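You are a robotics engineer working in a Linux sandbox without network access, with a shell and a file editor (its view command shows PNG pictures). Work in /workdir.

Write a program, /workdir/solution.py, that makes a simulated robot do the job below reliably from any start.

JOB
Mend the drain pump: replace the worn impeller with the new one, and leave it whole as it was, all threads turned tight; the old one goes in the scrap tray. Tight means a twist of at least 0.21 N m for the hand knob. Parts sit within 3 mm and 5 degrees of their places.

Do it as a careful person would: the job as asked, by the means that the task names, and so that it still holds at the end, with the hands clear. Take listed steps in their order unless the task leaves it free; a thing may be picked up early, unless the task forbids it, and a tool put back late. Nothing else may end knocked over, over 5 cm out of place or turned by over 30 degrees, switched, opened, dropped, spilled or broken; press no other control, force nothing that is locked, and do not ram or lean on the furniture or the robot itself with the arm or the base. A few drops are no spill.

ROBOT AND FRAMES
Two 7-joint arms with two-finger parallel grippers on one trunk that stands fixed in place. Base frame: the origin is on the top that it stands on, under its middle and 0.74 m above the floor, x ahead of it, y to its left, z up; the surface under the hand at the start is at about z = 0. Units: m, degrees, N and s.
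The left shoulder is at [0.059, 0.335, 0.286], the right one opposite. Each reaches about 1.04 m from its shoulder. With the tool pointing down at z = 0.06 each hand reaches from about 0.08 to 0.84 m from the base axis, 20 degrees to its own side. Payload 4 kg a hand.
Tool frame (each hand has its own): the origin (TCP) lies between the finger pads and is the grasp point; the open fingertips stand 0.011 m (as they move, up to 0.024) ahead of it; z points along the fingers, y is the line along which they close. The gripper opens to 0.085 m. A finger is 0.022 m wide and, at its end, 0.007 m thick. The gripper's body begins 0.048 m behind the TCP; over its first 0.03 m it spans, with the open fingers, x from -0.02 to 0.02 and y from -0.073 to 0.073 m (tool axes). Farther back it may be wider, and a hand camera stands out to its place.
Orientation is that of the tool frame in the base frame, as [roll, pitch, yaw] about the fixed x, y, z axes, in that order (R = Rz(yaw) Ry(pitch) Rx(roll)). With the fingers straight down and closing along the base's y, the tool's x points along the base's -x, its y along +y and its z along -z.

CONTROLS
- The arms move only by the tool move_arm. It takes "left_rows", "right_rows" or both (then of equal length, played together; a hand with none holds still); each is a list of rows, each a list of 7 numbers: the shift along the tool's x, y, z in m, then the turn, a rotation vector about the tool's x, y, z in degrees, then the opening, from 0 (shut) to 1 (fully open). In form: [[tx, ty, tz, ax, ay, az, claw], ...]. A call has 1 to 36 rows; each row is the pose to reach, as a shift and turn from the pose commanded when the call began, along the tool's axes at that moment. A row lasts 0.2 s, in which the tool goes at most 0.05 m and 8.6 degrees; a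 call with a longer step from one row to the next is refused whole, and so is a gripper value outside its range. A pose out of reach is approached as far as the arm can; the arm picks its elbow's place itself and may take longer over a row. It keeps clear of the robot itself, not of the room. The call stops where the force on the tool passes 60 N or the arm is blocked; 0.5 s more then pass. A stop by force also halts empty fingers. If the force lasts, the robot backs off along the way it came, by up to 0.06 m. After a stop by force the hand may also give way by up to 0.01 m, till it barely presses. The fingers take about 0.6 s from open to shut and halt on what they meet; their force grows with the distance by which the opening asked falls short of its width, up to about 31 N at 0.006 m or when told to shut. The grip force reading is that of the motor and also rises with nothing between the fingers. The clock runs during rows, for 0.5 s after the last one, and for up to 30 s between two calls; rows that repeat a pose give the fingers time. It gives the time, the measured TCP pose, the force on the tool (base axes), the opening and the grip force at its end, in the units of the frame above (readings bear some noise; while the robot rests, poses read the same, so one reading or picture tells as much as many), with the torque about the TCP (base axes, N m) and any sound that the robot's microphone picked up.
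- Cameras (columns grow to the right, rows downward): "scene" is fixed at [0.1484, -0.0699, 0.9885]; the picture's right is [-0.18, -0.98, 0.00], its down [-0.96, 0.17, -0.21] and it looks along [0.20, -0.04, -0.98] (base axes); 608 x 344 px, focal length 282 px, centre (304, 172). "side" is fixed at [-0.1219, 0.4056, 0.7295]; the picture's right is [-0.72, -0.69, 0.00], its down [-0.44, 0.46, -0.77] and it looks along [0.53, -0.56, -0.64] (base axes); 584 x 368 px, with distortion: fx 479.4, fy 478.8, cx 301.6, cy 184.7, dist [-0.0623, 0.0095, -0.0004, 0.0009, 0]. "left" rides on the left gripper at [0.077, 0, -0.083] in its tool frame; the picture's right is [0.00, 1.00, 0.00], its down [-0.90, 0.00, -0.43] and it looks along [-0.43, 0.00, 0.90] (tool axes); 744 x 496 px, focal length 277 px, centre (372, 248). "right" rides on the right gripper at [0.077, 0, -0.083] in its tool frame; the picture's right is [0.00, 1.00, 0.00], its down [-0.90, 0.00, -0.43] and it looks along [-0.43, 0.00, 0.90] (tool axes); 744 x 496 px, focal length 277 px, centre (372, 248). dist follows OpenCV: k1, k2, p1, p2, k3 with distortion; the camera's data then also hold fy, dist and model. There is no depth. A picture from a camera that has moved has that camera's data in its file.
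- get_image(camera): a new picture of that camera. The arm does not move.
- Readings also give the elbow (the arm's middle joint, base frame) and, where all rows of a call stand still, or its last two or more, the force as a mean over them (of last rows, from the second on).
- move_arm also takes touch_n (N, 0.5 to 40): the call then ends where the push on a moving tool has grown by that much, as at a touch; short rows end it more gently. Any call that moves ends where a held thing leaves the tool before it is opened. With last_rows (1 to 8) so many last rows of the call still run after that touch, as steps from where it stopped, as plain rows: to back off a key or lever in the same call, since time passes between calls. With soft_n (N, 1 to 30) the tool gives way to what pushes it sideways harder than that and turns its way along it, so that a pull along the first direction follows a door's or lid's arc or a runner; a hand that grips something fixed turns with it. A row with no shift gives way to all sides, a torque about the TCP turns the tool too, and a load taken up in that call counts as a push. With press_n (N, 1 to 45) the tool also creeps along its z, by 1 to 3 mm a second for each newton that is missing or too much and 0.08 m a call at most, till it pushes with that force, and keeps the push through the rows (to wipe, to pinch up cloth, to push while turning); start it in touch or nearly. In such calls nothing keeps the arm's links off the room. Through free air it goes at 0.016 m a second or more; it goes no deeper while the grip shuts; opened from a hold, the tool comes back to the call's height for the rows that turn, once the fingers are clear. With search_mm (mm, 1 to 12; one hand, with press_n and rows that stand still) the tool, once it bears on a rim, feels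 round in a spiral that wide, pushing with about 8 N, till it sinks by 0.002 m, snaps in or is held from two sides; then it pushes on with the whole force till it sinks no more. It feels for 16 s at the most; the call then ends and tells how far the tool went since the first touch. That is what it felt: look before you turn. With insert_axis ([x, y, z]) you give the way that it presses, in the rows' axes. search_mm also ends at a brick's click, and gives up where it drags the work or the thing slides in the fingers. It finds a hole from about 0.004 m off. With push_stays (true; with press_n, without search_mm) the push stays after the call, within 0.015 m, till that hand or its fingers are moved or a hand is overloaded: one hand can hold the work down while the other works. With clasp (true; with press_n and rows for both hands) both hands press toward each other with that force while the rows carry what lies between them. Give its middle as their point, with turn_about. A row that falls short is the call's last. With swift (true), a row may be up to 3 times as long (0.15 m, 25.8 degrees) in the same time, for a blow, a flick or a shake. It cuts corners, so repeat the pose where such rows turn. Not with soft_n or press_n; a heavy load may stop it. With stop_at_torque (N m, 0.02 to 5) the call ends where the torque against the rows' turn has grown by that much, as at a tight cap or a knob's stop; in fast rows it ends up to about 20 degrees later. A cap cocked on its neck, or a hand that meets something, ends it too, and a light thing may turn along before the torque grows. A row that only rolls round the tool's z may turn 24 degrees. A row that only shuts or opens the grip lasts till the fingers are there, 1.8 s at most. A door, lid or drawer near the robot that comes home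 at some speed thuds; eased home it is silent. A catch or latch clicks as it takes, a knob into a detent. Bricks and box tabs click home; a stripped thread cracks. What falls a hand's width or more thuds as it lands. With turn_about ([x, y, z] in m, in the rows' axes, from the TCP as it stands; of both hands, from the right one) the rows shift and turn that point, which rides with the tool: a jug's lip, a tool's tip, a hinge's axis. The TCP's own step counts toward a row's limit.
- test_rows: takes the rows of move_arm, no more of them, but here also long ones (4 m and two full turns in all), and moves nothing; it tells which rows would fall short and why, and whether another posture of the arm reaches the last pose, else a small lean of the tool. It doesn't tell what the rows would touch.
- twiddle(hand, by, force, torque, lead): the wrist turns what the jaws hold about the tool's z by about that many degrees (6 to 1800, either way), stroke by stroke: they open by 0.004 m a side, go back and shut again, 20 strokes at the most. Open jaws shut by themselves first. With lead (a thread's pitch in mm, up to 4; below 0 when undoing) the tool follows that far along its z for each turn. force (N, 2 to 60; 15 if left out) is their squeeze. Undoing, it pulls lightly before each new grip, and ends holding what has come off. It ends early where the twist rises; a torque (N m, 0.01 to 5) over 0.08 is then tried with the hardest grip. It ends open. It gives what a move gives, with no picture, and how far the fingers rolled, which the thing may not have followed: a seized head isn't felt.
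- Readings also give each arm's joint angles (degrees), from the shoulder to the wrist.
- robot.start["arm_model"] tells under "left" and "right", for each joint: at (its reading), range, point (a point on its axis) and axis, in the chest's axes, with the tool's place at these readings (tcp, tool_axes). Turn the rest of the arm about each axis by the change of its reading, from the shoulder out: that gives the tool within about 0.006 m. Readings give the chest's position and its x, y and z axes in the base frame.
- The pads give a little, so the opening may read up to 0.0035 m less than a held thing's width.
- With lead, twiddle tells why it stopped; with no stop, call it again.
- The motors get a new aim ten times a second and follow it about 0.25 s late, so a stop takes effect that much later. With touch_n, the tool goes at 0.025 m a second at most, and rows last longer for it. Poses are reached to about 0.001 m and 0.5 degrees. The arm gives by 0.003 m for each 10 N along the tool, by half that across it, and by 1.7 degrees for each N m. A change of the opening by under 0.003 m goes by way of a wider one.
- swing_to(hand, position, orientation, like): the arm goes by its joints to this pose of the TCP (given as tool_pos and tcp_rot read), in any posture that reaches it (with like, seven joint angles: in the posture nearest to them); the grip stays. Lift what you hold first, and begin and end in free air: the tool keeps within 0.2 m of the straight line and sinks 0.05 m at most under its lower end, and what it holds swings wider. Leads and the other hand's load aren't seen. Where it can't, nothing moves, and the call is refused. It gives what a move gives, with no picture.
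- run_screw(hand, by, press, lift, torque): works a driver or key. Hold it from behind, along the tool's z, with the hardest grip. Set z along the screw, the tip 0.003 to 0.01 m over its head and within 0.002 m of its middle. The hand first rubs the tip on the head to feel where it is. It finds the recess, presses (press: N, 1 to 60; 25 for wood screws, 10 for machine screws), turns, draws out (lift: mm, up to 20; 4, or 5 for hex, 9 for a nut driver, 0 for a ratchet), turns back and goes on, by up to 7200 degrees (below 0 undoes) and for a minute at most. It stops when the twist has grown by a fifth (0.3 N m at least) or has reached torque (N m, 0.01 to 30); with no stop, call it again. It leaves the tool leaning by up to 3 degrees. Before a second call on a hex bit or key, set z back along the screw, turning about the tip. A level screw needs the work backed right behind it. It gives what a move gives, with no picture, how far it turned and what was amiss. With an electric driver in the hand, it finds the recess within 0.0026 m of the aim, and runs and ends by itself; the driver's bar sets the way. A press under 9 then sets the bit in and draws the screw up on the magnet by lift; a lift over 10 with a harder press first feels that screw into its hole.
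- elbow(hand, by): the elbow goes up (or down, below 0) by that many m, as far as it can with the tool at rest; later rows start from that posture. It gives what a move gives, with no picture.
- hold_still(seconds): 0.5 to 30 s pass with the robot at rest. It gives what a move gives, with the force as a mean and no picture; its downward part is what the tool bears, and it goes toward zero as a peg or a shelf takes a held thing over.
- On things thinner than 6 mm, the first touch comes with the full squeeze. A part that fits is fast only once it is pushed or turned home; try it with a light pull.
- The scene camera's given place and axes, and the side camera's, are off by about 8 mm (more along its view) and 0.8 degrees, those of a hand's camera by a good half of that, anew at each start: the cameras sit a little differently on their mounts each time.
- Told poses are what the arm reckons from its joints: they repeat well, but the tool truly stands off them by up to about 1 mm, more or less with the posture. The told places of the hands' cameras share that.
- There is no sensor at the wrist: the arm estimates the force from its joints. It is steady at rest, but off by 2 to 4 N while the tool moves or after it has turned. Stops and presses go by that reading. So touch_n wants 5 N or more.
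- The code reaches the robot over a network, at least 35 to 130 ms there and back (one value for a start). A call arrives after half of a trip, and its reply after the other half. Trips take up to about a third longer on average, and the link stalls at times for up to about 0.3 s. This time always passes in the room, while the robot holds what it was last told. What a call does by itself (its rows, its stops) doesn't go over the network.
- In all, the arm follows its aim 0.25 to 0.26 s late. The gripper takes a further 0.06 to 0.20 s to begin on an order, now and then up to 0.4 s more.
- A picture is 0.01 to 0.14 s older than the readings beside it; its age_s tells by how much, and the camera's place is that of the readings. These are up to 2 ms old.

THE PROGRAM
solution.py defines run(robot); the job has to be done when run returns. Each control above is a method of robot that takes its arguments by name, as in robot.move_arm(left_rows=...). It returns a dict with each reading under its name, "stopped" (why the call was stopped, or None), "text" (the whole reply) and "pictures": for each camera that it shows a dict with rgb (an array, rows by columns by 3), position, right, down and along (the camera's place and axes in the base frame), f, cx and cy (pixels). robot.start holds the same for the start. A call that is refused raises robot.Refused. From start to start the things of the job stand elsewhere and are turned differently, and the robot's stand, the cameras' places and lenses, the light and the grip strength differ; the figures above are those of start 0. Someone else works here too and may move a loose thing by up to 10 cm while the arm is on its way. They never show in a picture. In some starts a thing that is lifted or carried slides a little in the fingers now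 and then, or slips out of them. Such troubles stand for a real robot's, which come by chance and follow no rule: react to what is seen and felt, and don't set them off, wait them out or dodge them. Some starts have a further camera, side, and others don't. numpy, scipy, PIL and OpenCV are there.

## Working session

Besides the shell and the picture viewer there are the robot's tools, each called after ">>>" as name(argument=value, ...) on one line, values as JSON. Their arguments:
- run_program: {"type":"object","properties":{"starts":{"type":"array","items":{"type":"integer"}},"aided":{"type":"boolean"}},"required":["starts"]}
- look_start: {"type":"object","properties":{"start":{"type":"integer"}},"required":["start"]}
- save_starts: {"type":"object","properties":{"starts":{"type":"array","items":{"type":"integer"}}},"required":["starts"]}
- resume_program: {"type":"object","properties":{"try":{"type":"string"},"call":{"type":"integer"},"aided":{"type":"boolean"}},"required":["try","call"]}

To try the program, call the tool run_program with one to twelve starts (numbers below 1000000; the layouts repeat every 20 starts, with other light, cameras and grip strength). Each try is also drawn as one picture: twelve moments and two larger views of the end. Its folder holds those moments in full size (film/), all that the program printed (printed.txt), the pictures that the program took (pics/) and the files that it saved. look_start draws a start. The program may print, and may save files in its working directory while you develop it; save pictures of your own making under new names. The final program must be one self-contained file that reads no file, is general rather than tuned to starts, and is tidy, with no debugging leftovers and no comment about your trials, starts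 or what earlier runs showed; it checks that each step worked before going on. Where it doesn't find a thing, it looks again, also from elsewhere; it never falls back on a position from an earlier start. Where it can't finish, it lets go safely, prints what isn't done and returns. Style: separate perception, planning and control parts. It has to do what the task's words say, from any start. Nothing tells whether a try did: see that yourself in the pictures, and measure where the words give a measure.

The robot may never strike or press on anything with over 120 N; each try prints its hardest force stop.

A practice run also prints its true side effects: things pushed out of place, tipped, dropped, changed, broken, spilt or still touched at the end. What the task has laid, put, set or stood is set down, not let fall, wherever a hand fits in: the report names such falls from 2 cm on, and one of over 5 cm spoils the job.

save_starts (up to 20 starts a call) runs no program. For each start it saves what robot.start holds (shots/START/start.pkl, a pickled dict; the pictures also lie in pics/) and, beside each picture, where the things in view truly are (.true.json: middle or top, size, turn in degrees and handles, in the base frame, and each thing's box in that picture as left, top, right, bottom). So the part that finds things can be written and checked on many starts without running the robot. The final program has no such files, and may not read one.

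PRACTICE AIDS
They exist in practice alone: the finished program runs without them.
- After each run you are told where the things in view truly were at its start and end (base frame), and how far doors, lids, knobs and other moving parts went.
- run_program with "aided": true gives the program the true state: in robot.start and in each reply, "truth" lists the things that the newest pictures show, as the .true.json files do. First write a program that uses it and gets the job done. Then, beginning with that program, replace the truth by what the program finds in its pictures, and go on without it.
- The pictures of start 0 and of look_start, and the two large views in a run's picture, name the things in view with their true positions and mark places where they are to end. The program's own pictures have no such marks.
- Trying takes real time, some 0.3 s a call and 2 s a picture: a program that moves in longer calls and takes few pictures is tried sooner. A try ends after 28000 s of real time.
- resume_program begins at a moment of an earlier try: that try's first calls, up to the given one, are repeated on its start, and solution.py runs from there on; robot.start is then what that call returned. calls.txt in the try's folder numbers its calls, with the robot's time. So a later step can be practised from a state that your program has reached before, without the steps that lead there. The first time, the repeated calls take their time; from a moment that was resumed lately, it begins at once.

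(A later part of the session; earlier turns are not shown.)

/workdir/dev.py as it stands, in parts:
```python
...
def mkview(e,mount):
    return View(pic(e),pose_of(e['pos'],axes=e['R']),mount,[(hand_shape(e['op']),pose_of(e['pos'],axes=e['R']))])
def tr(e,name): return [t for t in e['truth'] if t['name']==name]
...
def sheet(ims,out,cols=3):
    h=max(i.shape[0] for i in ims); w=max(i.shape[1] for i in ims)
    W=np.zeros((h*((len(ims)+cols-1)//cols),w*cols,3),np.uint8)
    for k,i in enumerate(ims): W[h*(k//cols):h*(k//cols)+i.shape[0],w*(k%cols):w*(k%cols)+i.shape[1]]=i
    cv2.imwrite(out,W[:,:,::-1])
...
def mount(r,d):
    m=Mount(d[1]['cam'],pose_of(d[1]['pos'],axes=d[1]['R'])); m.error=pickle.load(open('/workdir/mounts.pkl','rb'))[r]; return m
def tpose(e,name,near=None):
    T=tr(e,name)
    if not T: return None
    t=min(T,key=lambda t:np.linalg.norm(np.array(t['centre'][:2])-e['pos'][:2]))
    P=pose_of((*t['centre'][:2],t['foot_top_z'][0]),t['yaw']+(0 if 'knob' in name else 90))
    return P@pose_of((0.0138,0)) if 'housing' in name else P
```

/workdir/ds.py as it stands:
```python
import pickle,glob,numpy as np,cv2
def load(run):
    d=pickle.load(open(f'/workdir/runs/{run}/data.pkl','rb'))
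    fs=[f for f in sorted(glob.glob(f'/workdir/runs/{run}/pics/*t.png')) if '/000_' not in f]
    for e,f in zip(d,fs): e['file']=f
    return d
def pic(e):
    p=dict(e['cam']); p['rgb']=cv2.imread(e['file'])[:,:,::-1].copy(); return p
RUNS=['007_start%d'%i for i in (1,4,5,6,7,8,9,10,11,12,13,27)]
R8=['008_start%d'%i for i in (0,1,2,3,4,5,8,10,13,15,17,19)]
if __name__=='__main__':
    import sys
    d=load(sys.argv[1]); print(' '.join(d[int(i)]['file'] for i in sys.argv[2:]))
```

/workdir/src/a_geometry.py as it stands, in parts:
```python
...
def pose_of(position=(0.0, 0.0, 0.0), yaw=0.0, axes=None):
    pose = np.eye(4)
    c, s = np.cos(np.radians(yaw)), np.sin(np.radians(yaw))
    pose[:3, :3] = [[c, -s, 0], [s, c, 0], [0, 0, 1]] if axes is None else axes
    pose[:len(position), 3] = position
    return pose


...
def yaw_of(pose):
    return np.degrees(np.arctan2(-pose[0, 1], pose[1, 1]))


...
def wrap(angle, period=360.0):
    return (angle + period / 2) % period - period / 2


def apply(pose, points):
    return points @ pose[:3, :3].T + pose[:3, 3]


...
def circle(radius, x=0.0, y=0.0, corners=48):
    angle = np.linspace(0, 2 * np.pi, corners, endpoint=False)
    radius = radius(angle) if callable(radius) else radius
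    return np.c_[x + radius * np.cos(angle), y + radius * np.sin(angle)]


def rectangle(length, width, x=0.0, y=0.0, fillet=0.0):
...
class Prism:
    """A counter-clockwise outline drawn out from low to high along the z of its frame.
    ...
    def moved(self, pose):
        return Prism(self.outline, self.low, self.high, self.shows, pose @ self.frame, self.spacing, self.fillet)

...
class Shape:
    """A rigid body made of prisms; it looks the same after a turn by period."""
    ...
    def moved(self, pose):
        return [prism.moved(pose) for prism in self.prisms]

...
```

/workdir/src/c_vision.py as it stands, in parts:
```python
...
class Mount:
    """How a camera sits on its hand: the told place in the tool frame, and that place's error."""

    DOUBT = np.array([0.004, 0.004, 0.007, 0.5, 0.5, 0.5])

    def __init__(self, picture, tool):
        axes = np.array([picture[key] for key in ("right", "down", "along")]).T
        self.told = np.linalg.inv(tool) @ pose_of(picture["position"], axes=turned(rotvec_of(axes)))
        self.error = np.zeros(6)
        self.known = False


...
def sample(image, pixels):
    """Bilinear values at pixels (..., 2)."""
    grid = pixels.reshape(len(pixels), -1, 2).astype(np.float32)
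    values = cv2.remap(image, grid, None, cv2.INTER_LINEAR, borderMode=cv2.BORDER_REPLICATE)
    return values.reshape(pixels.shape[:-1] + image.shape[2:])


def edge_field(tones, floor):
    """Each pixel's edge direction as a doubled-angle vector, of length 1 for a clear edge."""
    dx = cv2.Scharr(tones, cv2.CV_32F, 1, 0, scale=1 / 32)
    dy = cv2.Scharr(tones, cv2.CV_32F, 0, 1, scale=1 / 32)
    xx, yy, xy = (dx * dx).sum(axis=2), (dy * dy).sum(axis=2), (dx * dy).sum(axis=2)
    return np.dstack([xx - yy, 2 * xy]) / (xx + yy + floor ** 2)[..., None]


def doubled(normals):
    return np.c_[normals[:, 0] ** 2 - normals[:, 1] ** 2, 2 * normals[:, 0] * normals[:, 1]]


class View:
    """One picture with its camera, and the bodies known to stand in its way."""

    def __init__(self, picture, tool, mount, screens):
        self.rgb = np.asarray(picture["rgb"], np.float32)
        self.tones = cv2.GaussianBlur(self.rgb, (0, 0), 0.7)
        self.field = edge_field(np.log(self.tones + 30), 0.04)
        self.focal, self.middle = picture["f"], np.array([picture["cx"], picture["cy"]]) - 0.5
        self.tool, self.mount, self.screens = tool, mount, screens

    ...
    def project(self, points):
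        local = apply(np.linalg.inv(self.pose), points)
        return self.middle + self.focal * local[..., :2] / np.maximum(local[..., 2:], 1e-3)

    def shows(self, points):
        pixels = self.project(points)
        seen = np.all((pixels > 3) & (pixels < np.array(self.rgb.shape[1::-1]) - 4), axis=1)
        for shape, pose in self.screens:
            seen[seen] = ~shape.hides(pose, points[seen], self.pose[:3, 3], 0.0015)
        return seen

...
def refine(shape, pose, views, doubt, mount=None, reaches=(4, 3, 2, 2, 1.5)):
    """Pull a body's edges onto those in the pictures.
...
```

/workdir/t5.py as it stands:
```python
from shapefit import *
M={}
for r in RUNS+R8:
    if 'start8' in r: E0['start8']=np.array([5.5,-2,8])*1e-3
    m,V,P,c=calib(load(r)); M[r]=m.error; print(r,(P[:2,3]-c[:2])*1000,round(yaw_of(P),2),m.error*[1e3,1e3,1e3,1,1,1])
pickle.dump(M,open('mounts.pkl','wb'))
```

```bash
cd /workdir && cat > src/b_models.py <<'E'
# ======================================================================================
# What the things look like.  Each origin lies in the middle of the thing's foot.
# ======================================================================================

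ALONG_X = pose_of(axes=[[0, 0, 1], [1, 0, 0], [0, 1, 0]])
ALONG_Y = pose_of(axes=[[1, 0, 0], [0, 0, -1], [0, 1, 0]])

IMPELLER_SEAT = pose_of((0, 0, 0.064))
HOUSING_SEAT = pose_of((0, 0, 0.058))
PLATE_SEAT = pose_of((0, 0, 0.0998))
KNOB_SEATS = [pose_of((0, y, 0.104)) for y in (0.046, -0.046)]
TRAY_FLOOR = 0.004

KNOB = Shape([Prism(circle(lambda a: 0.0147 + 0.0015 * np.cos(5 * a), corners=60), 0.0107, 0.025,
                    spacing=0.001, fillet=0.0016),
              Prism(circle(0.009, corners=12), 0.0, 0.010, "nothing")], period=72)
PLATE = Shape([Prism(rectangle(0.044, 0.128), 0.0, 0.004, spacing=0.002, fillet=0.0006)]
              + [Prism(rectangle(0.003, 0.051, x=x), 0.002, 0.016, spacing=0.002, fillet=0.0006)
                 for x in (0.0205, -0.0205)], period=180)
HOUSING = Shape([Prism(circle(0.0292), 0.0, 0.042, "top", fillet=0.0005),
                 Prism(circle(0.0121), 0.038, 0.072, fillet=0.002),
                 Prism(circle(0.0083), 0.072, 0.0722, "rim", spacing=0.001),
                 Prism(circle(0.009, y=0.0167), -0.056, -0.025, frame=ALONG_X)])
IMPELLER = Shape([Prism(circle(0.021), 0.0, 0.0035, fillet=0.0005),
                  Prism(circle(0.0075), 0.002, 0.028, "top", fillet=0.002),
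                  Prism(rectangle(0.041, 0.003), 0.002, 0.012, "top"),
                  Prism(rectangle(0.003, 0.041), 0.002, 0.012, "top")], period=90)
TRAY = Shape([Prism(rectangle(0.109, 0.109, fillet=0.014), 0.0235, 0.0235, "rim", spacing=0.004)]
             + [Prism(rectangle(0.002, 0.100, x=0.052), 0.0, 0.021, "nothing", pose_of(yaw=yaw))
                for yaw in (0, 90, 180, 270)], period=90)
LEAFLET = Shape([Prism([(0, 0), (0.193, 0), (0.0965, 0.265)], -0.21, 0.21, frame=ALONG_Y, spacing=0.008)])
PUMP_BASE = Shape([Prism(rectangle(0.0797, 0.1158, x=-0.004, fillet=0.012), 0.052, 0.058, spacing=0.003, fillet=0.001),
                   Prism(rectangle(0.100, 0.140, x=0.012), 0.0, 0.012, "nothing"),
                   Prism(rectangle(0.024, 0.196), 0.0, 0.005, "nothing"),
                   Prism(rectangle(0.080, 0.060, x=0.015), 0.012, 0.046, "nothing")]
                  + [Prism(circle(0.003, *seat[:2, 3], corners=8), 0.058, 0.113, "nothing") for seat in KNOB_SEATS])
PUMP = Shape(PLATE.moved(PLATE_SEAT) + HOUSING.moved(HOUSING_SEAT) + PUMP_BASE.prisms
             + [Prism(circle(0.017, corners=12), 0.0, 0.025, "nothing", seat) for seat in KNOB_SEATS])


def fingertips(opening):
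    """How far the fingertips stand ahead of the tool's origin."""
    return 0.0248 - 1.7 * opening ** 2


def hand_shape(opening):
    """The fingers and their links in the tool frame."""
    half, tip = opening / 2, fingertips(opening)
    pad = np.array([(half, tip), (half, tip - 0.040), (half + 0.016, tip - 0.040), (half + 0.008, tip)])
    link = np.array([(half, tip - 0.038), (0.0, -0.050), (0.0, -0.090), (0.073, -0.090), (half + 0.030, tip - 0.040)])
    return Shape([Prism(outline * (side, 1), -width, width, frame=ALONG_X, spacing=0.05)
                  for outline, width in ((pad, 0.011), (link, 0.018)) for side in (1, -1)])


E
python3 t5.py >/dev/null; cat > t7.py <<'E'
from dev import *
def wire(v,items):
    im=v.rgb.astype(np.uint8).copy()
    for s,P in items:
        for p in s.prisms:
            u=v.project(apply(P,p.corners)); cv2.polylines(im,[cv2.convexHull(np.round(u).astype(np.int32))],True,(0,255,0),1)
    return im
r='007_start7'; d=load(r); m=mount(r,d); ims=[]
P=pose_of(tr(d[2],'clamp plate')[0]['centre'][:2]); L=tpose(d[1],'leaflet')@pose_of((-0.0965,0))
for i in (1,4,5,8,27,30):
    v=mkview(d[i],m); ims.append(wire(v,v.screens+[(PUMP_BASE,P)]+([(LEAFLET,L)] if i in(1,) else [])))
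sheet(ims,'v/a.png',2)
E
python3 t7.py
```

```text
Traceback (most recent call last):
  File "/workdir/t7.py", line 9, in <module>
    P=pose_of(tr(d[2],'clamp plate')[0]['centre'][:2]); L=tpose(d[1],'leaflet')@pose_of((-0.0965,0))
                                                          ~~~~~~~~~~~~~~~~~~~~~^~~~~~~~~~~~~~~~~~~~~
ValueError: matmul: Input operand 0 does not have enough dimensions (has 0, gufunc core with signature (n?,k),(k,m?)->(n?,m?) requires 1)
```

View /workdir/v/a.png

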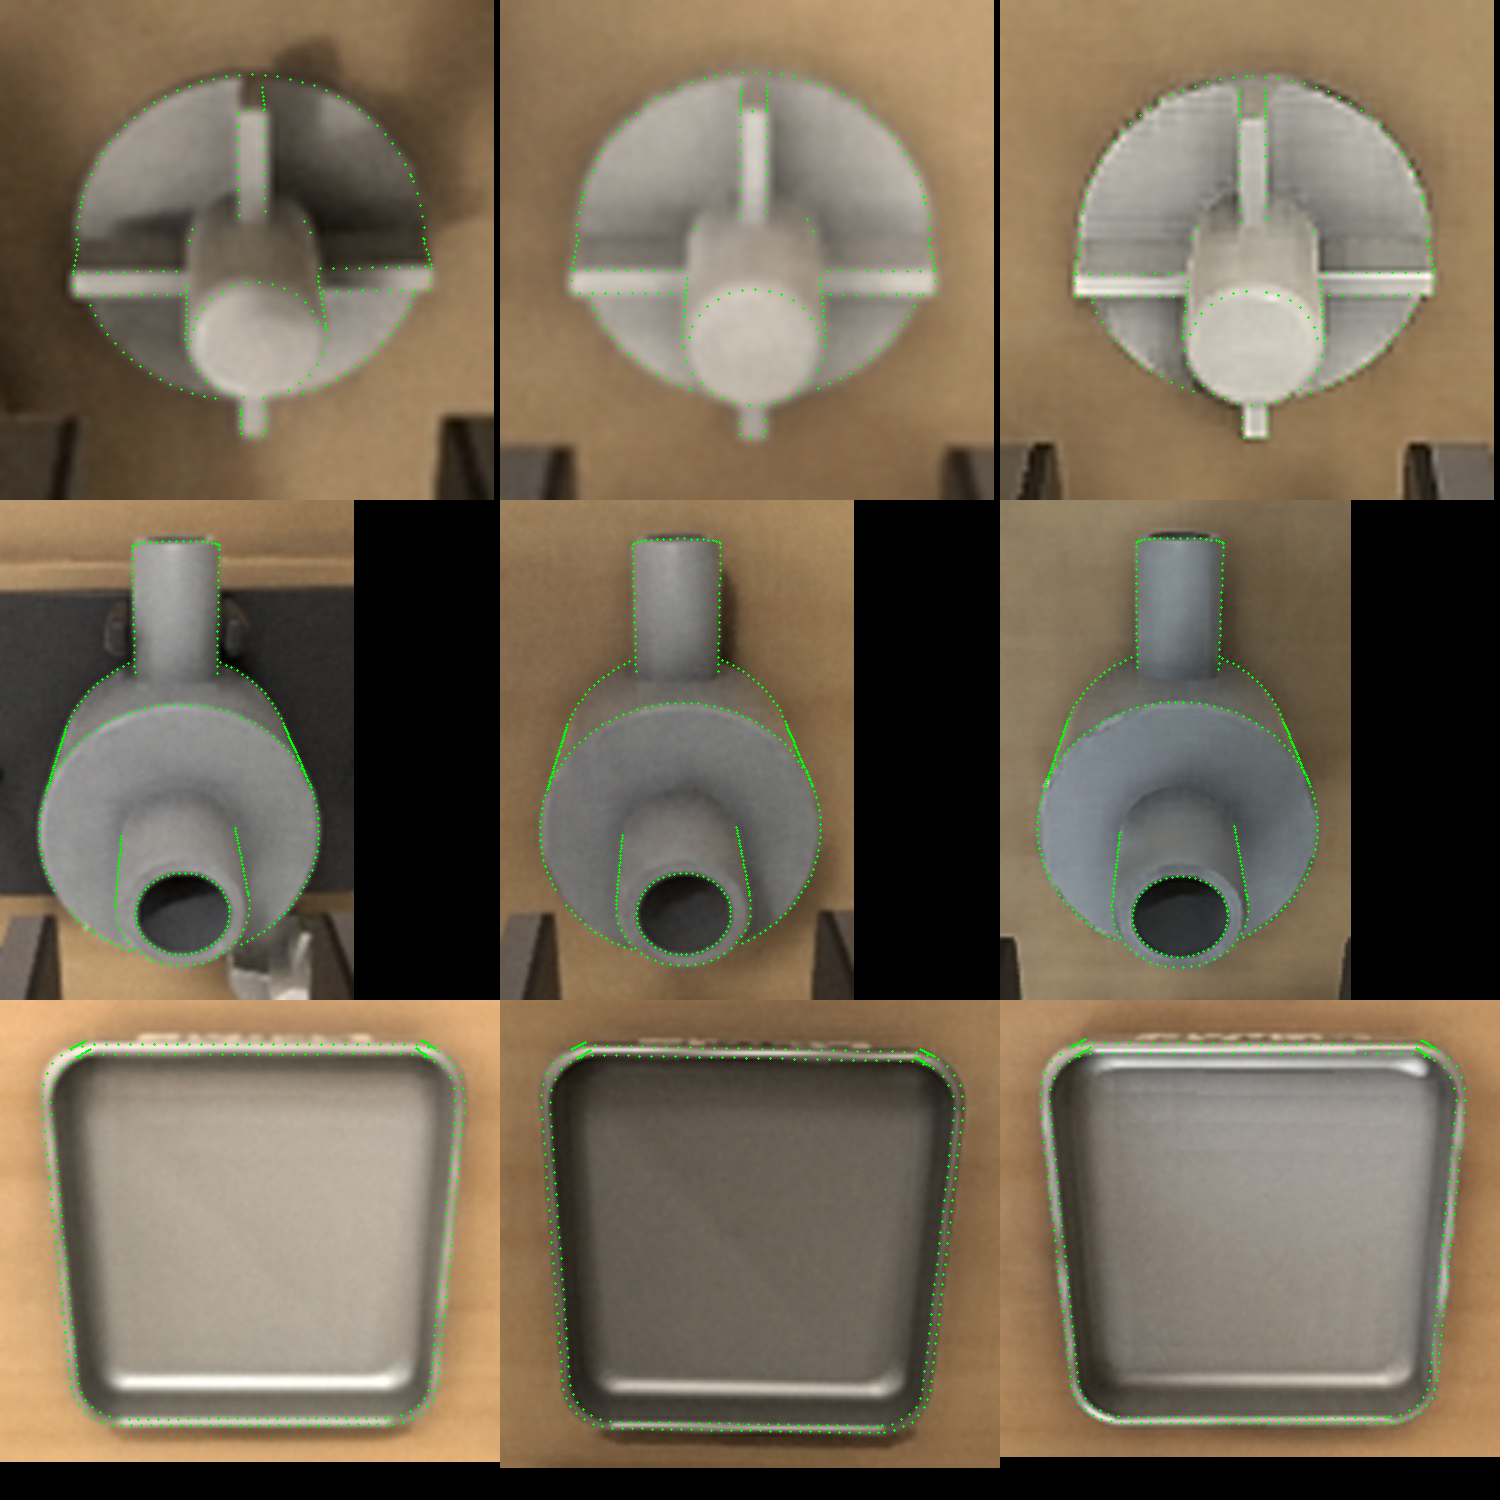

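```bash
cd /workdir && cat >> dev.py <<'E'
def anypose(d,name):
    for e in d:
        P=tpose(e,name)
        if P is not None: return P@pose_of((-0.0965,0)) if name=='leaflet' else P
E
sed -i "s/L=tpose(d\[1\],'leaflet')@pose_of((-0.0965,0))/L=anypose(d,'leaflet')/" t7.py; python3 t7.py
```

```text
(no output)
```

View /workdir/v/a.png

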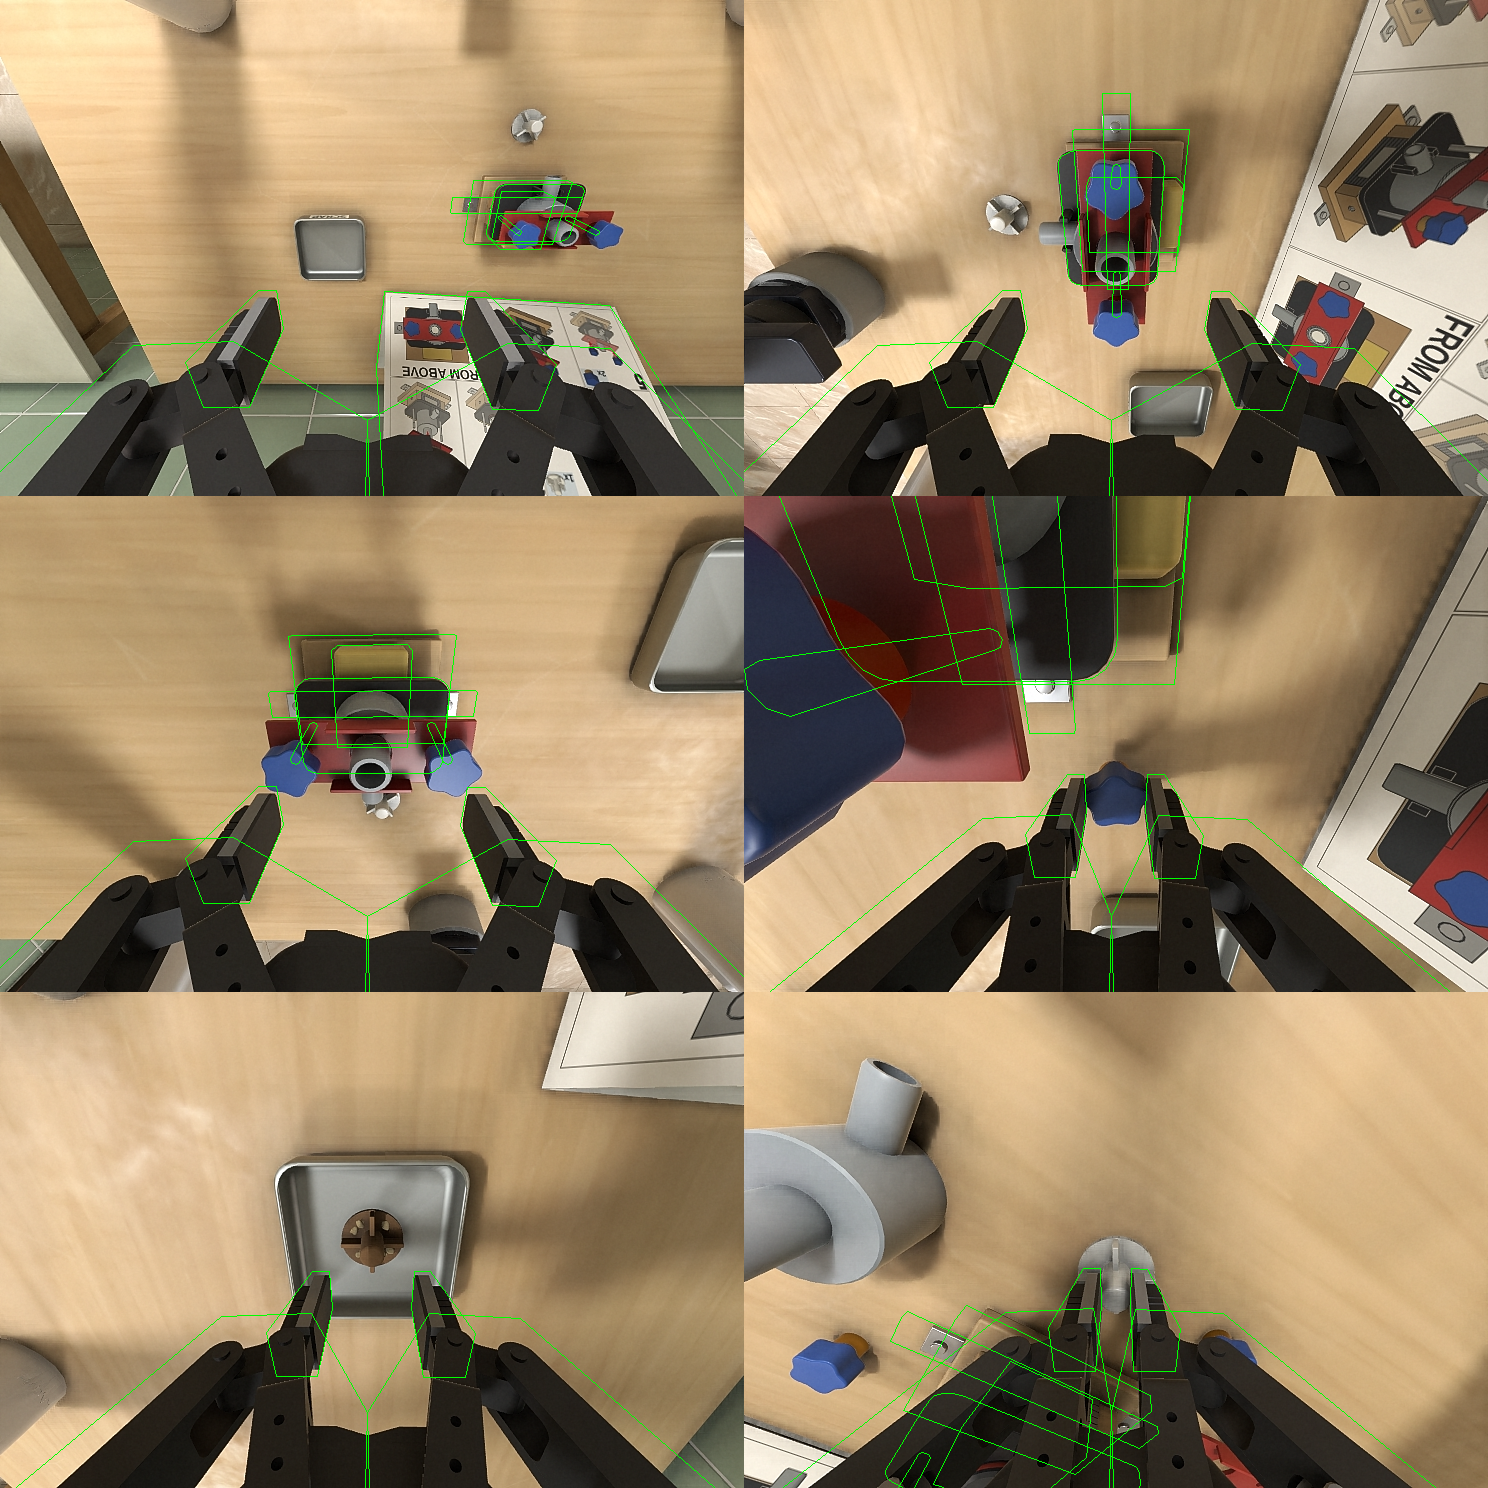

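```bash
cd /workdir && python3 - <<'E'
s=open('src/b_models.py').read()
s=s.replace("rectangle(0.100, 0.140, x=0.012)","rectangle(0.098, 0.122, x=0.011)").replace("rectangle(0.024, 0.196)","rectangle(0.024, 0.166)")
s=s.replace("0.0248 - 1.7 * opening ** 2","0.0247 - 1.25 * opening ** 2 - 85 * opening ** 4")
s=s.replace("[(half, tip - 0.038), (0.0, -0.050), (0.0, -0.090), (0.073, -0.090), (half + 0.030, tip - 0.040)]","[(half, tip - 0.042), (0.0, -0.052), (0.0, -0.090), (0.073, -0.090), (half + 0.026, tip - 0.044)]")
open('src/b_models.py','w').write(s)
E
cat > t8.py <<'E'
from dev import *
def chroma(rgb):
    L=np.log(rgb+8); return np.stack([L[...,0]-L[...,2],L[...,0]-L[...,1]],-1)
K={'new impeller':(circle(.016),.004),'worn impeller':(circle(.016),.004),'hand knob':(circle(.009),.025),'clamp plate':(rectangle(.034,.11,fillet=.005),.004),'pump housing':(circle(.025),.042),'scrap tray':(circle(.045),.0235),'leaflet':(np.c_[np.zeros(20)+.008,np.linspace(-.2,.2,20)],0)}
for r in RUNS:
    d=load(r); m=mount(r,d); W=[]; S={k:[] for k in K}
    for i,e in enumerate(d[:50]):
        v=mkview(e,m); C=chroma(v.tones); w=np.median(C[:280:4,::4].reshape(-1,2),0); W.append(w)
        for k,(o,z) in K.items():
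            P=anypose([e],k)
            if P is None or (k=='pump housing' and not 17<i<42): continue
            X=apply(P,np.c_[o,np.full(len(o),z)]); X=X[v.shows(X)]
            if len(X)>.7*len(o): S[k].append(np.median(sample(C,v.project(X)),0)-W[0])
    W=np.array(W); print(r,'wood',W[0],np.percentile(W[:,0],[0,10,50,90,100]))
    print('    ',' '.join(f'{k[:5]} {np.percentile(np.array(x)[:,1 if "plate" in k else 0],[10,50,90])} g{np.median(np.array(x)[:,1]):.2f}' for k,x in S.items() if x))
E
python3 t8.py
```

```text
007_start1 wood [0.54 0.21] [0.38 0.42 0.51 0.55 0.56]
     new i [-0.49 -0.36 -0.2 ] g-0.13 worn  [-0.23  0.13  0.18] g0.11 hand  [-1.33 -1.25 -1.  ] g-0.47 clamp [0.16 0.61 0.76] g0.61 pump  [-0.47 -0.44 -0.23] g-0.15 scrap [-0.38 -0.38 -0.37] g-0.13 leafl [-0.38 -0.35 -0.34] g-0.13
007_start4 wood [0.5  0.19] [0.43 0.46 0.49 0.51 0.52]
     new i [-0.46 -0.33  0.2 ] g-0.13 worn  [-0.36  0.08  0.12] g0.08 hand  [-1.27 -1.16 -0.88] g-0.42 clamp [0.07 0.55 0.71] g0.55 pump  [-0.49 -0.48 -0.47] g-0.19 scrap [-0.42 -0.4  -0.35] g-0.17 leafl [-0.32 -0.32 -0.32] g-0.11
007_start5 wood [0.4  0.14] [0.36 0.37 0.38 0.42 0.45]
     new i [-0.38 -0.38 -0.37] g-0.15 worn  [-0.3   0.1   0.25] g0.08 hand  [-1.35 -1.2  -0.93] g-0.44 clamp [-0.02  0.68  0.73] g0.68 pump  [-0.5  -0.49 -0.48] g-0.20 scrap [-0.43 -0.41 -0.4 ] g-0.18 leafl [-0.3  -0.29 -0.29] g-0.12
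007_start6 wood [0.48 0.19] [0.4  0.42 0.47 0.5  0.51]
     new i [-0.39 -0.36 -0.31] g-0.14 worn  [-0.4   0.12  0.23] g0.09 hand  [-1.25 -1.02 -0.85] g-0.36 clamp [0.04 0.65 0.71] g0.65 pump  [-0.49 -0.48 -0.48] g-0.19 scrap [-0.42 -0.41 -0.4 ] g-0.17 leafl [-0.34 -0.33 -0.32] g-0.12
007_start7 wood [0.46 0.17] [0.4  0.41 0.45 0.48 0.5 ]
     new i [-0.41 -0.39 -0.14] g-0.15 worn  [-0.34  0.09  0.2 ] g0.08 hand  [-1.36 -1.24 -0.92] g-0.47 clamp [0.15 0.69 0.78] g0.69 pump  [-0.5  -0.5  -0.49] g-0.19 scrap [-0.41 -0.38 -0.37] g-0.15 leafl [-0.36 -0.36 -0.34] g-0.13
007_start8 wood [0.45 0.16] [0.33 0.33 0.42 0.45 0.5 ]
     new i [-0.46 -0.38  0.32] g-0.15 worn  [-0.47  0.09  0.42] g0.07 hand  [-1.43 -1.4  -1.25] g-0.57 clamp [0.22 0.71 0.75] g0.71 pump  [-0.48 -0.48 -0.48] g-0.19 scrap [-0.44 -0.42 -0.41] g-0.18 leafl [-0.4  -0.39 -0.36] g-0.16
007_start9 wood [0.61 0.23] [0.5  0.51 0.57 0.62 0.62]
     new i [-0.43 -0.41 -0.15] g-0.15 worn  [-0.38  0.14  0.23] g0.11 hand  [-1.35 -1.32 -1.04] g-0.50 clamp [0.15 0.7  0.78] g0.70 pump  [-0.51 -0.51 -0.5 ] g-0.19 scrap [-0.45 -0.43 -0.42] g-0.17 leafl [-0.37 -0.36 -0.32] g-0.13
007_start10 wood [0.54 0.22] [0.43 0.46 0.52 0.57 0.57]
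     new i [-0.49 -0.38  0.33] g-0.15 worn  [0.06 0.09 0.17] g0.08 hand  [-1.32 -1.23 -1.05] g-0.47 clamp [0.1  0.65 0.71] g0.65 pump  [-0.48 -0.47 -0.47] g-0.19 scrap [-0.5  -0.47 -0.46] g-0.20 leafl [-0.46 -0.46 -0.45] g-0.18
007_start11 wood [0.53 0.18] [0.41 0.46 0.5  0.57 0.58]
     new i [-0.42 -0.32  0.43] g-0.12 worn  [-0.42 -0.06  0.41] g0.11 hand  [-1.38 -1.32 -1.08] g-0.53 clamp [0.11 0.65 0.72] g0.65 pump  [-0.42 -0.41 -0.4 ] g-0.16 scrap [-0.45 -0.43 -0.41] g-0.18 leafl [-0.41 -0.4  -0.39] g-0.16
007_start12 wood [0.52 0.18] [0.42 0.43 0.49 0.53 0.54]
     new i [-0.45 -0.4   0.38] g-0.15 worn  [-0.46  0.08  0.43] g0.08 hand  [-1.28 -1.25 -1.02] g-0.47 clamp [0.23 0.7  0.74] g0.70 pump  [-0.48 -0.48 -0.48] g-0.19 scrap [-0.4  -0.39 -0.35] g-0.16 leafl [-0.36 -0.34 -0.33] g-0.13
007_start13 wood [0.56 0.21] [0.49 0.51 0.55 0.57 0.57]
     new i [-0.51 -0.38  0.48] g-0.13 worn  [-0.5   0.11  0.44] g0.10 hand  [-1.3  -1.25 -0.91] g-0.46 clamp [0.18 0.71 0.76] g0.71 pump  [-0.51 -0.5  -0.49] g-0.19 scrap [-0.44 -0.43 -0.43] g-0.16 leafl [-0.37 -0.36 -0.36] g-0.13
007_start27 wood [0.57 0.24] [0.5  0.53 0.55 0.59 0.6 ]
     new i [-0.43 -0.39 -0.27] g-0.15 worn  [-0.4   0.11  0.17] g0.09 hand  [-1.3  -1.12  0.49] g-0.40 clamp [0.15 0.72 0.84] g0.72 pump  [-0.49 -0.49 -0.48] g-0.19 scrap [-0.44 -0.41 -0.39] g-0.17 leafl [-0.38 -0.37 -0.37] g-0.14
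```

```bash
cd /workdir && python3 - <<'E'
s=open('src/c_vision.py').read()
s=s.replace("DOUBT = np.array([0.004, 0.004, 0.007,","DOUBT = np.array([0.004, 0.004, 0.008,")
s=s.replace('''        self.focal, self.middle =''','''        self.hues = hues_beside_wood(self.tones)
        self.focal, self.middle =''')
s=s.replace('''class View:''','''def hues_beside_wood(tones):
    """How much warmer and how much redder each pixel is than the table in the same picture."""
    logs = np.log(tones + 8)
    hues = logs[..., :1] - logs[..., [2, 1]]
    wooden = (hues[..., 0] > 0.3) & (hues[..., 1] < 0.35) & (tones[..., 0] > 60)
    return np.ascontiguousarray(hues - (np.median(hues[wooden], axis=0) if wooden.any() else 0))


def ramp(value, none, full):
    return np.clip((value - none) / (full - none), 0, 1)


def greyness(hues):
    return ramp(hues[..., 0], -0.08, -0.24) * ramp(hues[..., 0], -0.9, -0.7)


def blueness(hues):
    return ramp(hues[..., 0], -0.6, -0.8)


def redness(hues):
    return ramp(hues[..., 1], 0.12, 0.3)


def brownness(hues):
    return ramp(hues[..., 0], -0.2, -0.05) * ramp(hues[..., 1], 0.45, 0.3)


class Look:
    """How a thing is recognised: its shape, its tint, and one level outline as a landmark."""

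    def __init__(self, shape, tint, landmark, period):
        self.shape, self.tint, self.period = shape, tint, period
        self.height = landmark.corners[:, 2].max()
        self.ring, self.outward = landmark.ring, landmark.outward[landmark.side_of]
        self.radius = np.linalg.norm(self.ring, axis=1).max()
        self.cell = max(0.0015, self.radius / 60)

    def template(self, yaw):
        axes = pose_of(yaw=yaw)[:2, :2]
        ring, outward = self.ring @ axes.T / self.cell, self.outward @ axes.T
        half = int(self.radius / self.cell) + 4
        template = np.zeros((2 * half + 1, 2 * half + 1, 3), np.float32)
        for shift, layers, value in ((0, slice(2), doubled(outward)), (-2, 2, 1), (2, 2, -1)):
            i, j = (np.round(ring + shift * outward).astype(int) + half).T
            np.add.at(template, (j, i, layers), value)
        return template / len(ring)

    def template_yaws(self):
        return np.arange(0, self.period or 1, np.degrees(2 * self.cell / self.radius))


class View:''')
s+='''def agreement(look, pose, view):
    """How well the picture bears out the thing at this pose, from 0 to 1."""
    points, pixels, normals = view.outline(look.shape, pose)
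    inside = apply(pose, np.c_[look.ring - 2.5 * look.cell * look.outward, np.full(len(look.ring), look.height)])
    inside = inside[view.shows(inside)]
    if len(inside) < 0.25 * len(look.ring) or len(points) < 20:
        return 0.0
    edges = (sample(view.field, pixels) * doubled(normals)).sum(axis=1).mean()
    tint = look.tint(sample(view.hues, view.project(inside))).mean()
    return float(edges * ramp(tint, 0.1, 0.5))


def candidates(look, view, middle, span, foot, count):
    """The likeliest upright poses of a thing with its foot at this height, by its landmark."""
    axes = [np.arange(-s - look.radius, s + look.radius + 9 * look.cell, look.cell) + m - 4 * look.cell
            for m, s in zip(middle, np.broadcast_to(span, 2))]
    grid = np.dstack([*np.meshgrid(*axes), np.full((len(axes[1]), len(axes[0])), foot + look.height)])
    coarse = grid[1::3, 1::3]
    seen = view.shows(coarse.reshape(-1, 3)).reshape(coarse.shape[:2]).astype(np.float32)
    pixels = view.project(grid)
    layers = np.dstack([edge_field(np.log(sample(view.tones, pixels) + 30), 0.04), look.tint(sample(view.hues, pixels))])
    layers *= cv2.resize(seen, grid.shape[1::-1])[..., None]
    best, best_yaw = -1.0, 0.0
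    for yaw in look.template_yaws():
        template = look.template(yaw)
        score = cv2.matchTemplate(layers, template, cv2.TM_CCORR)
        best, best_yaw = np.maximum(best, score), np.where(score > best, yaw, best_yaw)
    for _ in range(count):
        j, i = np.unravel_index(best.argmax(), best.shape)
        if best[j, i] < 0.2:
            return
        yield pose_of((*grid[j + len(template) // 2, i + len(template) // 2, :2], foot), best_yaw[j, i])
        cv2.circle(best, (int(i), int(j)), 3, -1.0, -1)


def find(look, view, middle, span, foot=0.0, rise=0.0):
    """The best supported pose of a thing within span of middle, and its agreement.

    rise says how far the height of its foot may be off.
    """
    found = [(None, 0.0)]
    for pose in candidates(look, view, middle, span, foot, 6):
        turns = [pose @ pose_of(yaw=yaw) for yaw in np.arange(0, look.shape.period, look.period or 7.5)]
        pose = max(turns, key=lambda turn: agreement(look, turn, view))
        pose = refine(look.shape, pose, [view], (0.01, 0.01, rise, 0, 0, 10))
        found.append((pose, agreement(look, pose, view)))
    return max(found, key=lambda entry: entry[1])


LEAFLET_FOOT = Prism(rectangle(0.02, 0.42, x=0.01), 0.0, 0.001, spacing=0.004)
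LOOKS = {
    "pump": Look(PUMP, redness, PUMP.prisms[0], 180),
    "leaflet": Look(LEAFLET, greyness, LEAFLET_FOOT, 360),
    "scrap tray": Look(TRAY, greyness, TRAY.prisms[0], 90),
    "new impeller": Look(IMPELLER, greyness, IMPELLER.prisms[0], 0),
    "worn impeller": Look(IMPELLER, brownness, IMPELLER.prisms[0], 0),
    "pump housing": Look(HOUSING, greyness, HOUSING.prisms[0], 0),
    "clamp plate": Look(PLATE, redness, PLATE.prisms[0], 180),
    "hand knob": Look(KNOB, blueness, KNOB.prisms[0], 72),
}
_k=LOOKS['leaflet']; _m=_k.outward[:,0]<-.5; _k.ring,_k.outward=_k.ring[_m],_k.outward[_m]


'''
open('src/c_vision.py','w').write(s)
E
cat > t9.py <<'E'
from dev import *
import time
def err(P,T,per): return 'none' if P is None else '(%.0f,%.0f,%.0f)'%(*((P[:2,3]-T[:2,3])*1000),wrap(yaw_of(P)-yaw_of(T),per))
for r in (R8+RUNS)[int(sys.argv[1])::2]:
    d=load(r); m=mount(r,d); m0=mount(r,d); m0.error=m0.error*0
    pump=pose_of(tr(d[2],'clamp plate')[0]['centre'][:2]); o=r
    t=time.time(); P,a=find(LOOKS['pump'],mkview(d[1],m0),(0.35,0),(0.3,0.45),rise=.01); o+=' pump %s %.2f %.1fs'%(err(P,pump,360),a,time.time()-t)
    v=mkview(d[1],m); v.screens.append((PUMP,pump))
    for k in ('leaflet','scrap tray','new impeller'):
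        T=anypose(d,k); L=LOOKS[k]
        t=time.time(); P,a=find(L,v,(0.35,0),(0.3,0.45)); o+=' | %s %s %.2f %.1fs'%(k[:4],err(P,T,L.shape.period),a,time.time()-t)
        v.screens.append((Shape([Prism(circle(L.radius,corners=12),0,.03)]) if k!='leaflet' else LEAFLET,T))
        P,a=find(L,v,(0.35,0),(0.3,0.45)); o+=' false %.2f'%a
    print(o,flush=True)
E
export OMP_NUM_THREADS=1; python3 t9.py 0 > v/o0 2>&1 & python3 t9.py 1 > v/o1 2>&1; wait; cat v/o0 v/o1
```

```text
008_start0 pump (-4,3,-0) 0.84 2.1s | leaf (5,-0,-0) 0.67 1.5s false 0.06 | scra (0,1,0) 0.88 1.4s false 0.92 | new  (1,1,-8) 0.58 0.5s false 0.02
008_start2 pump (-3,0,0) 0.80 1.9s | leaf (3,-1,1) 0.73 1.5s false 0.03 | scra (2,1,0) 0.85 1.5s false 0.80 | new  (-1,-1,-1) 0.62 0.5s false 0.23
008_start4 pump (-3,5,0) 0.82 2.1s | leaf (3,2,0) 0.67 1.5s false 0.00 | scra (-1,-1,2) 0.79 1.4s false 0.77 | new  (-0,1,0) 0.52 0.5s false 0.08
008_start8 pump (-6,-6,0) 0.79 2.0s | leaf (0,3,0) 0.92 1.5s false 0.06 | scra (2,3,0) 0.82 1.4s false 0.70 | new  (-0,1,1) 0.63 0.5s false 0.00
008_start13 pump (-1,0,0) 0.84 1.9s | leaf (4,1,-1) 0.61 1.6s false 0.04 | scra (-1,3,-1) 0.83 1.6s false 0.77 | new  (-0,0,0) 0.62 0.5s false 0.02
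008_start17 pump (-4,1,-0) 0.83 2.0s | leaf (5,1,-0) 0.89 1.6s false 0.00 | scra (-1,1,1) 0.84 1.6s false 0.81 | new  (0,0,0) 0.51 0.5s false 0.00
007_start1 pump (1,-2,-0) 0.80 2.1s | leaf (3,1,0) 0.77 1.6s false 0.02 | scra (3,2,0) 0.84 1.5s false 0.79 | new  (0,-0,-0) 0.51 0.5s false 0.45
007_start5 pump (0,1,0) 0.83 2.2s | leaf (1,1,0) 0.60 1.8s false 0.98 | scra (1,0,0) 0.87 1.5s false 0.79 | new  (-1,-1,8) 0.60 0.6s false 0.28
007_start7 pump (2,3,0) 0.86 2.1s | leaf (2,4,-0) 0.58 1.7s false 0.03 | scra (-1,4,0) 0.82 1.6s false 0.75 | new  (-2,2,1) 0.65 0.6s false 0.13
007_start9 pump (-1,5,-1) 0.80 2.1s | leaf (6,2,0) 0.73 1.6s false 0.05 | scra (3,-2,-1) 0.87 1.6s false 0.80 | new  (2,1,0) 0.59 0.6s false 0.45
007_start11 pump (-0,1,-1) 0.84 2.1s | leaf (4,7,0) 0.72 1.6s false 0.01 | scra (-1,1,-0) 0.89 1.5s false 0.85 | new  (-0,1,0) 0.65 0.6s false 0.35
007_start13 pump (-0,0,0) 0.83 2.1s | leaf (4,1,-0) 0.74 1.6s false 0.10 | scra (-1,2,-0) 0.83 1.6s false 0.76 | new  (0,-0,0) 0.62 0.6s false 0.56
008_start1 pump (2,-1,-0) 0.82 2.2s | leaf (3,-0,0) 0.84 1.6s false 0.01 | scra (3,2,0) 0.82 1.5s false 0.78 | new  (-0,-0,0) 0.48 0.5s false 0.00
008_start3 pump (-1,-2,-0) 0.85 2.0s | leaf (122,358,-53) 0.74 1.6s false 0.02 | scra (0,2,-0) 0.91 1.3s false 0.79 | new  (1,-0,-0) 0.64 0.5s false 0.00
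008_start5 pump (0,1,0) 0.85 2.0s | leaf (1,1,-0) 0.70 1.6s false 0.97 | scra (1,1,2) 0.85 1.5s false 0.80 | new  (446,-292,20) 0.12 0.5s false 0.12
008_start10 pump (-9,-3,0) 0.86 2.1s | leaf (1,1,-0) 0.86 1.7s false 0.83 | scra (0,-1,-1) 0.88 1.4s false 0.82 | new  (-0,1,4) 0.54 0.5s false 0.12
008_start15 pump (-1,-4,-0) 0.80 2.0s | leaf (3,1,0) 0.77 1.6s false 0.00 | scra (0,-3,-0) 0.81 1.6s false 0.76 | new  (0,-0,-1) 0.67 0.6s false 0.04
008_start19 pump (-1,4,-0) 0.66 2.1s | leaf (3,1,0) 0.72 1.6s false 0.08 | scra (3,1,-0) 0.86 1.5s false 0.75 | new  (1,0,1) 0.62 0.6s false 0.00
007_start4 pump (-2,4,0) 0.82 2.1s | leaf (3,0,0) 0.84 1.6s false 0.01 | scra (-1,-1,1) 0.82 1.5s false 0.74 | new  (-0,0,-0) 0.51 0.6s false 0.24
007_start6 pump (3,2,-0) 0.81 2.2s | leaf (4,6,0) 0.83 1.6s false 0.02 | scra (3,3,0) 0.80 1.5s false 0.76 | new  (1,0,0) 0.64 0.5s false 0.45
007_start8 pump (-6,-7,0) 0.81 2.1s | leaf (-0,2,1) 0.81 1.7s false 0.05 | scra (2,-1,1) 0.79 1.6s false 0.71 | new  (-0,0,2) 0.63 0.6s false 0.33
007_start10 pump (-9,-3,0) 0.86 2.2s | leaf (286,-327,-10) 0.96 1.7s false 0.97 | scra (1,-0,-0) 0.88 1.5s false 0.76 | new  (-0,-0,1) 0.66 0.5s false 0.12
007_start12 pump (3,3,-0) 0.83 2.1s | leaf (3,5,-0) 0.66 1.7s false 0.03 | scra (2,2,0) 0.84 1.5s false 0.76 | new  (-0,0,-0) 0.71 0.6s false 0.52
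007_start27 pump (1,2,-1) 0.85 2.1s | leaf (4,1,-0) 0.60 1.7s false 0.00 | scra (-1,2,0) 0.87 1.5s false 0.80 | new  (0,0,1) 0.62 0.5s false 0.37
```

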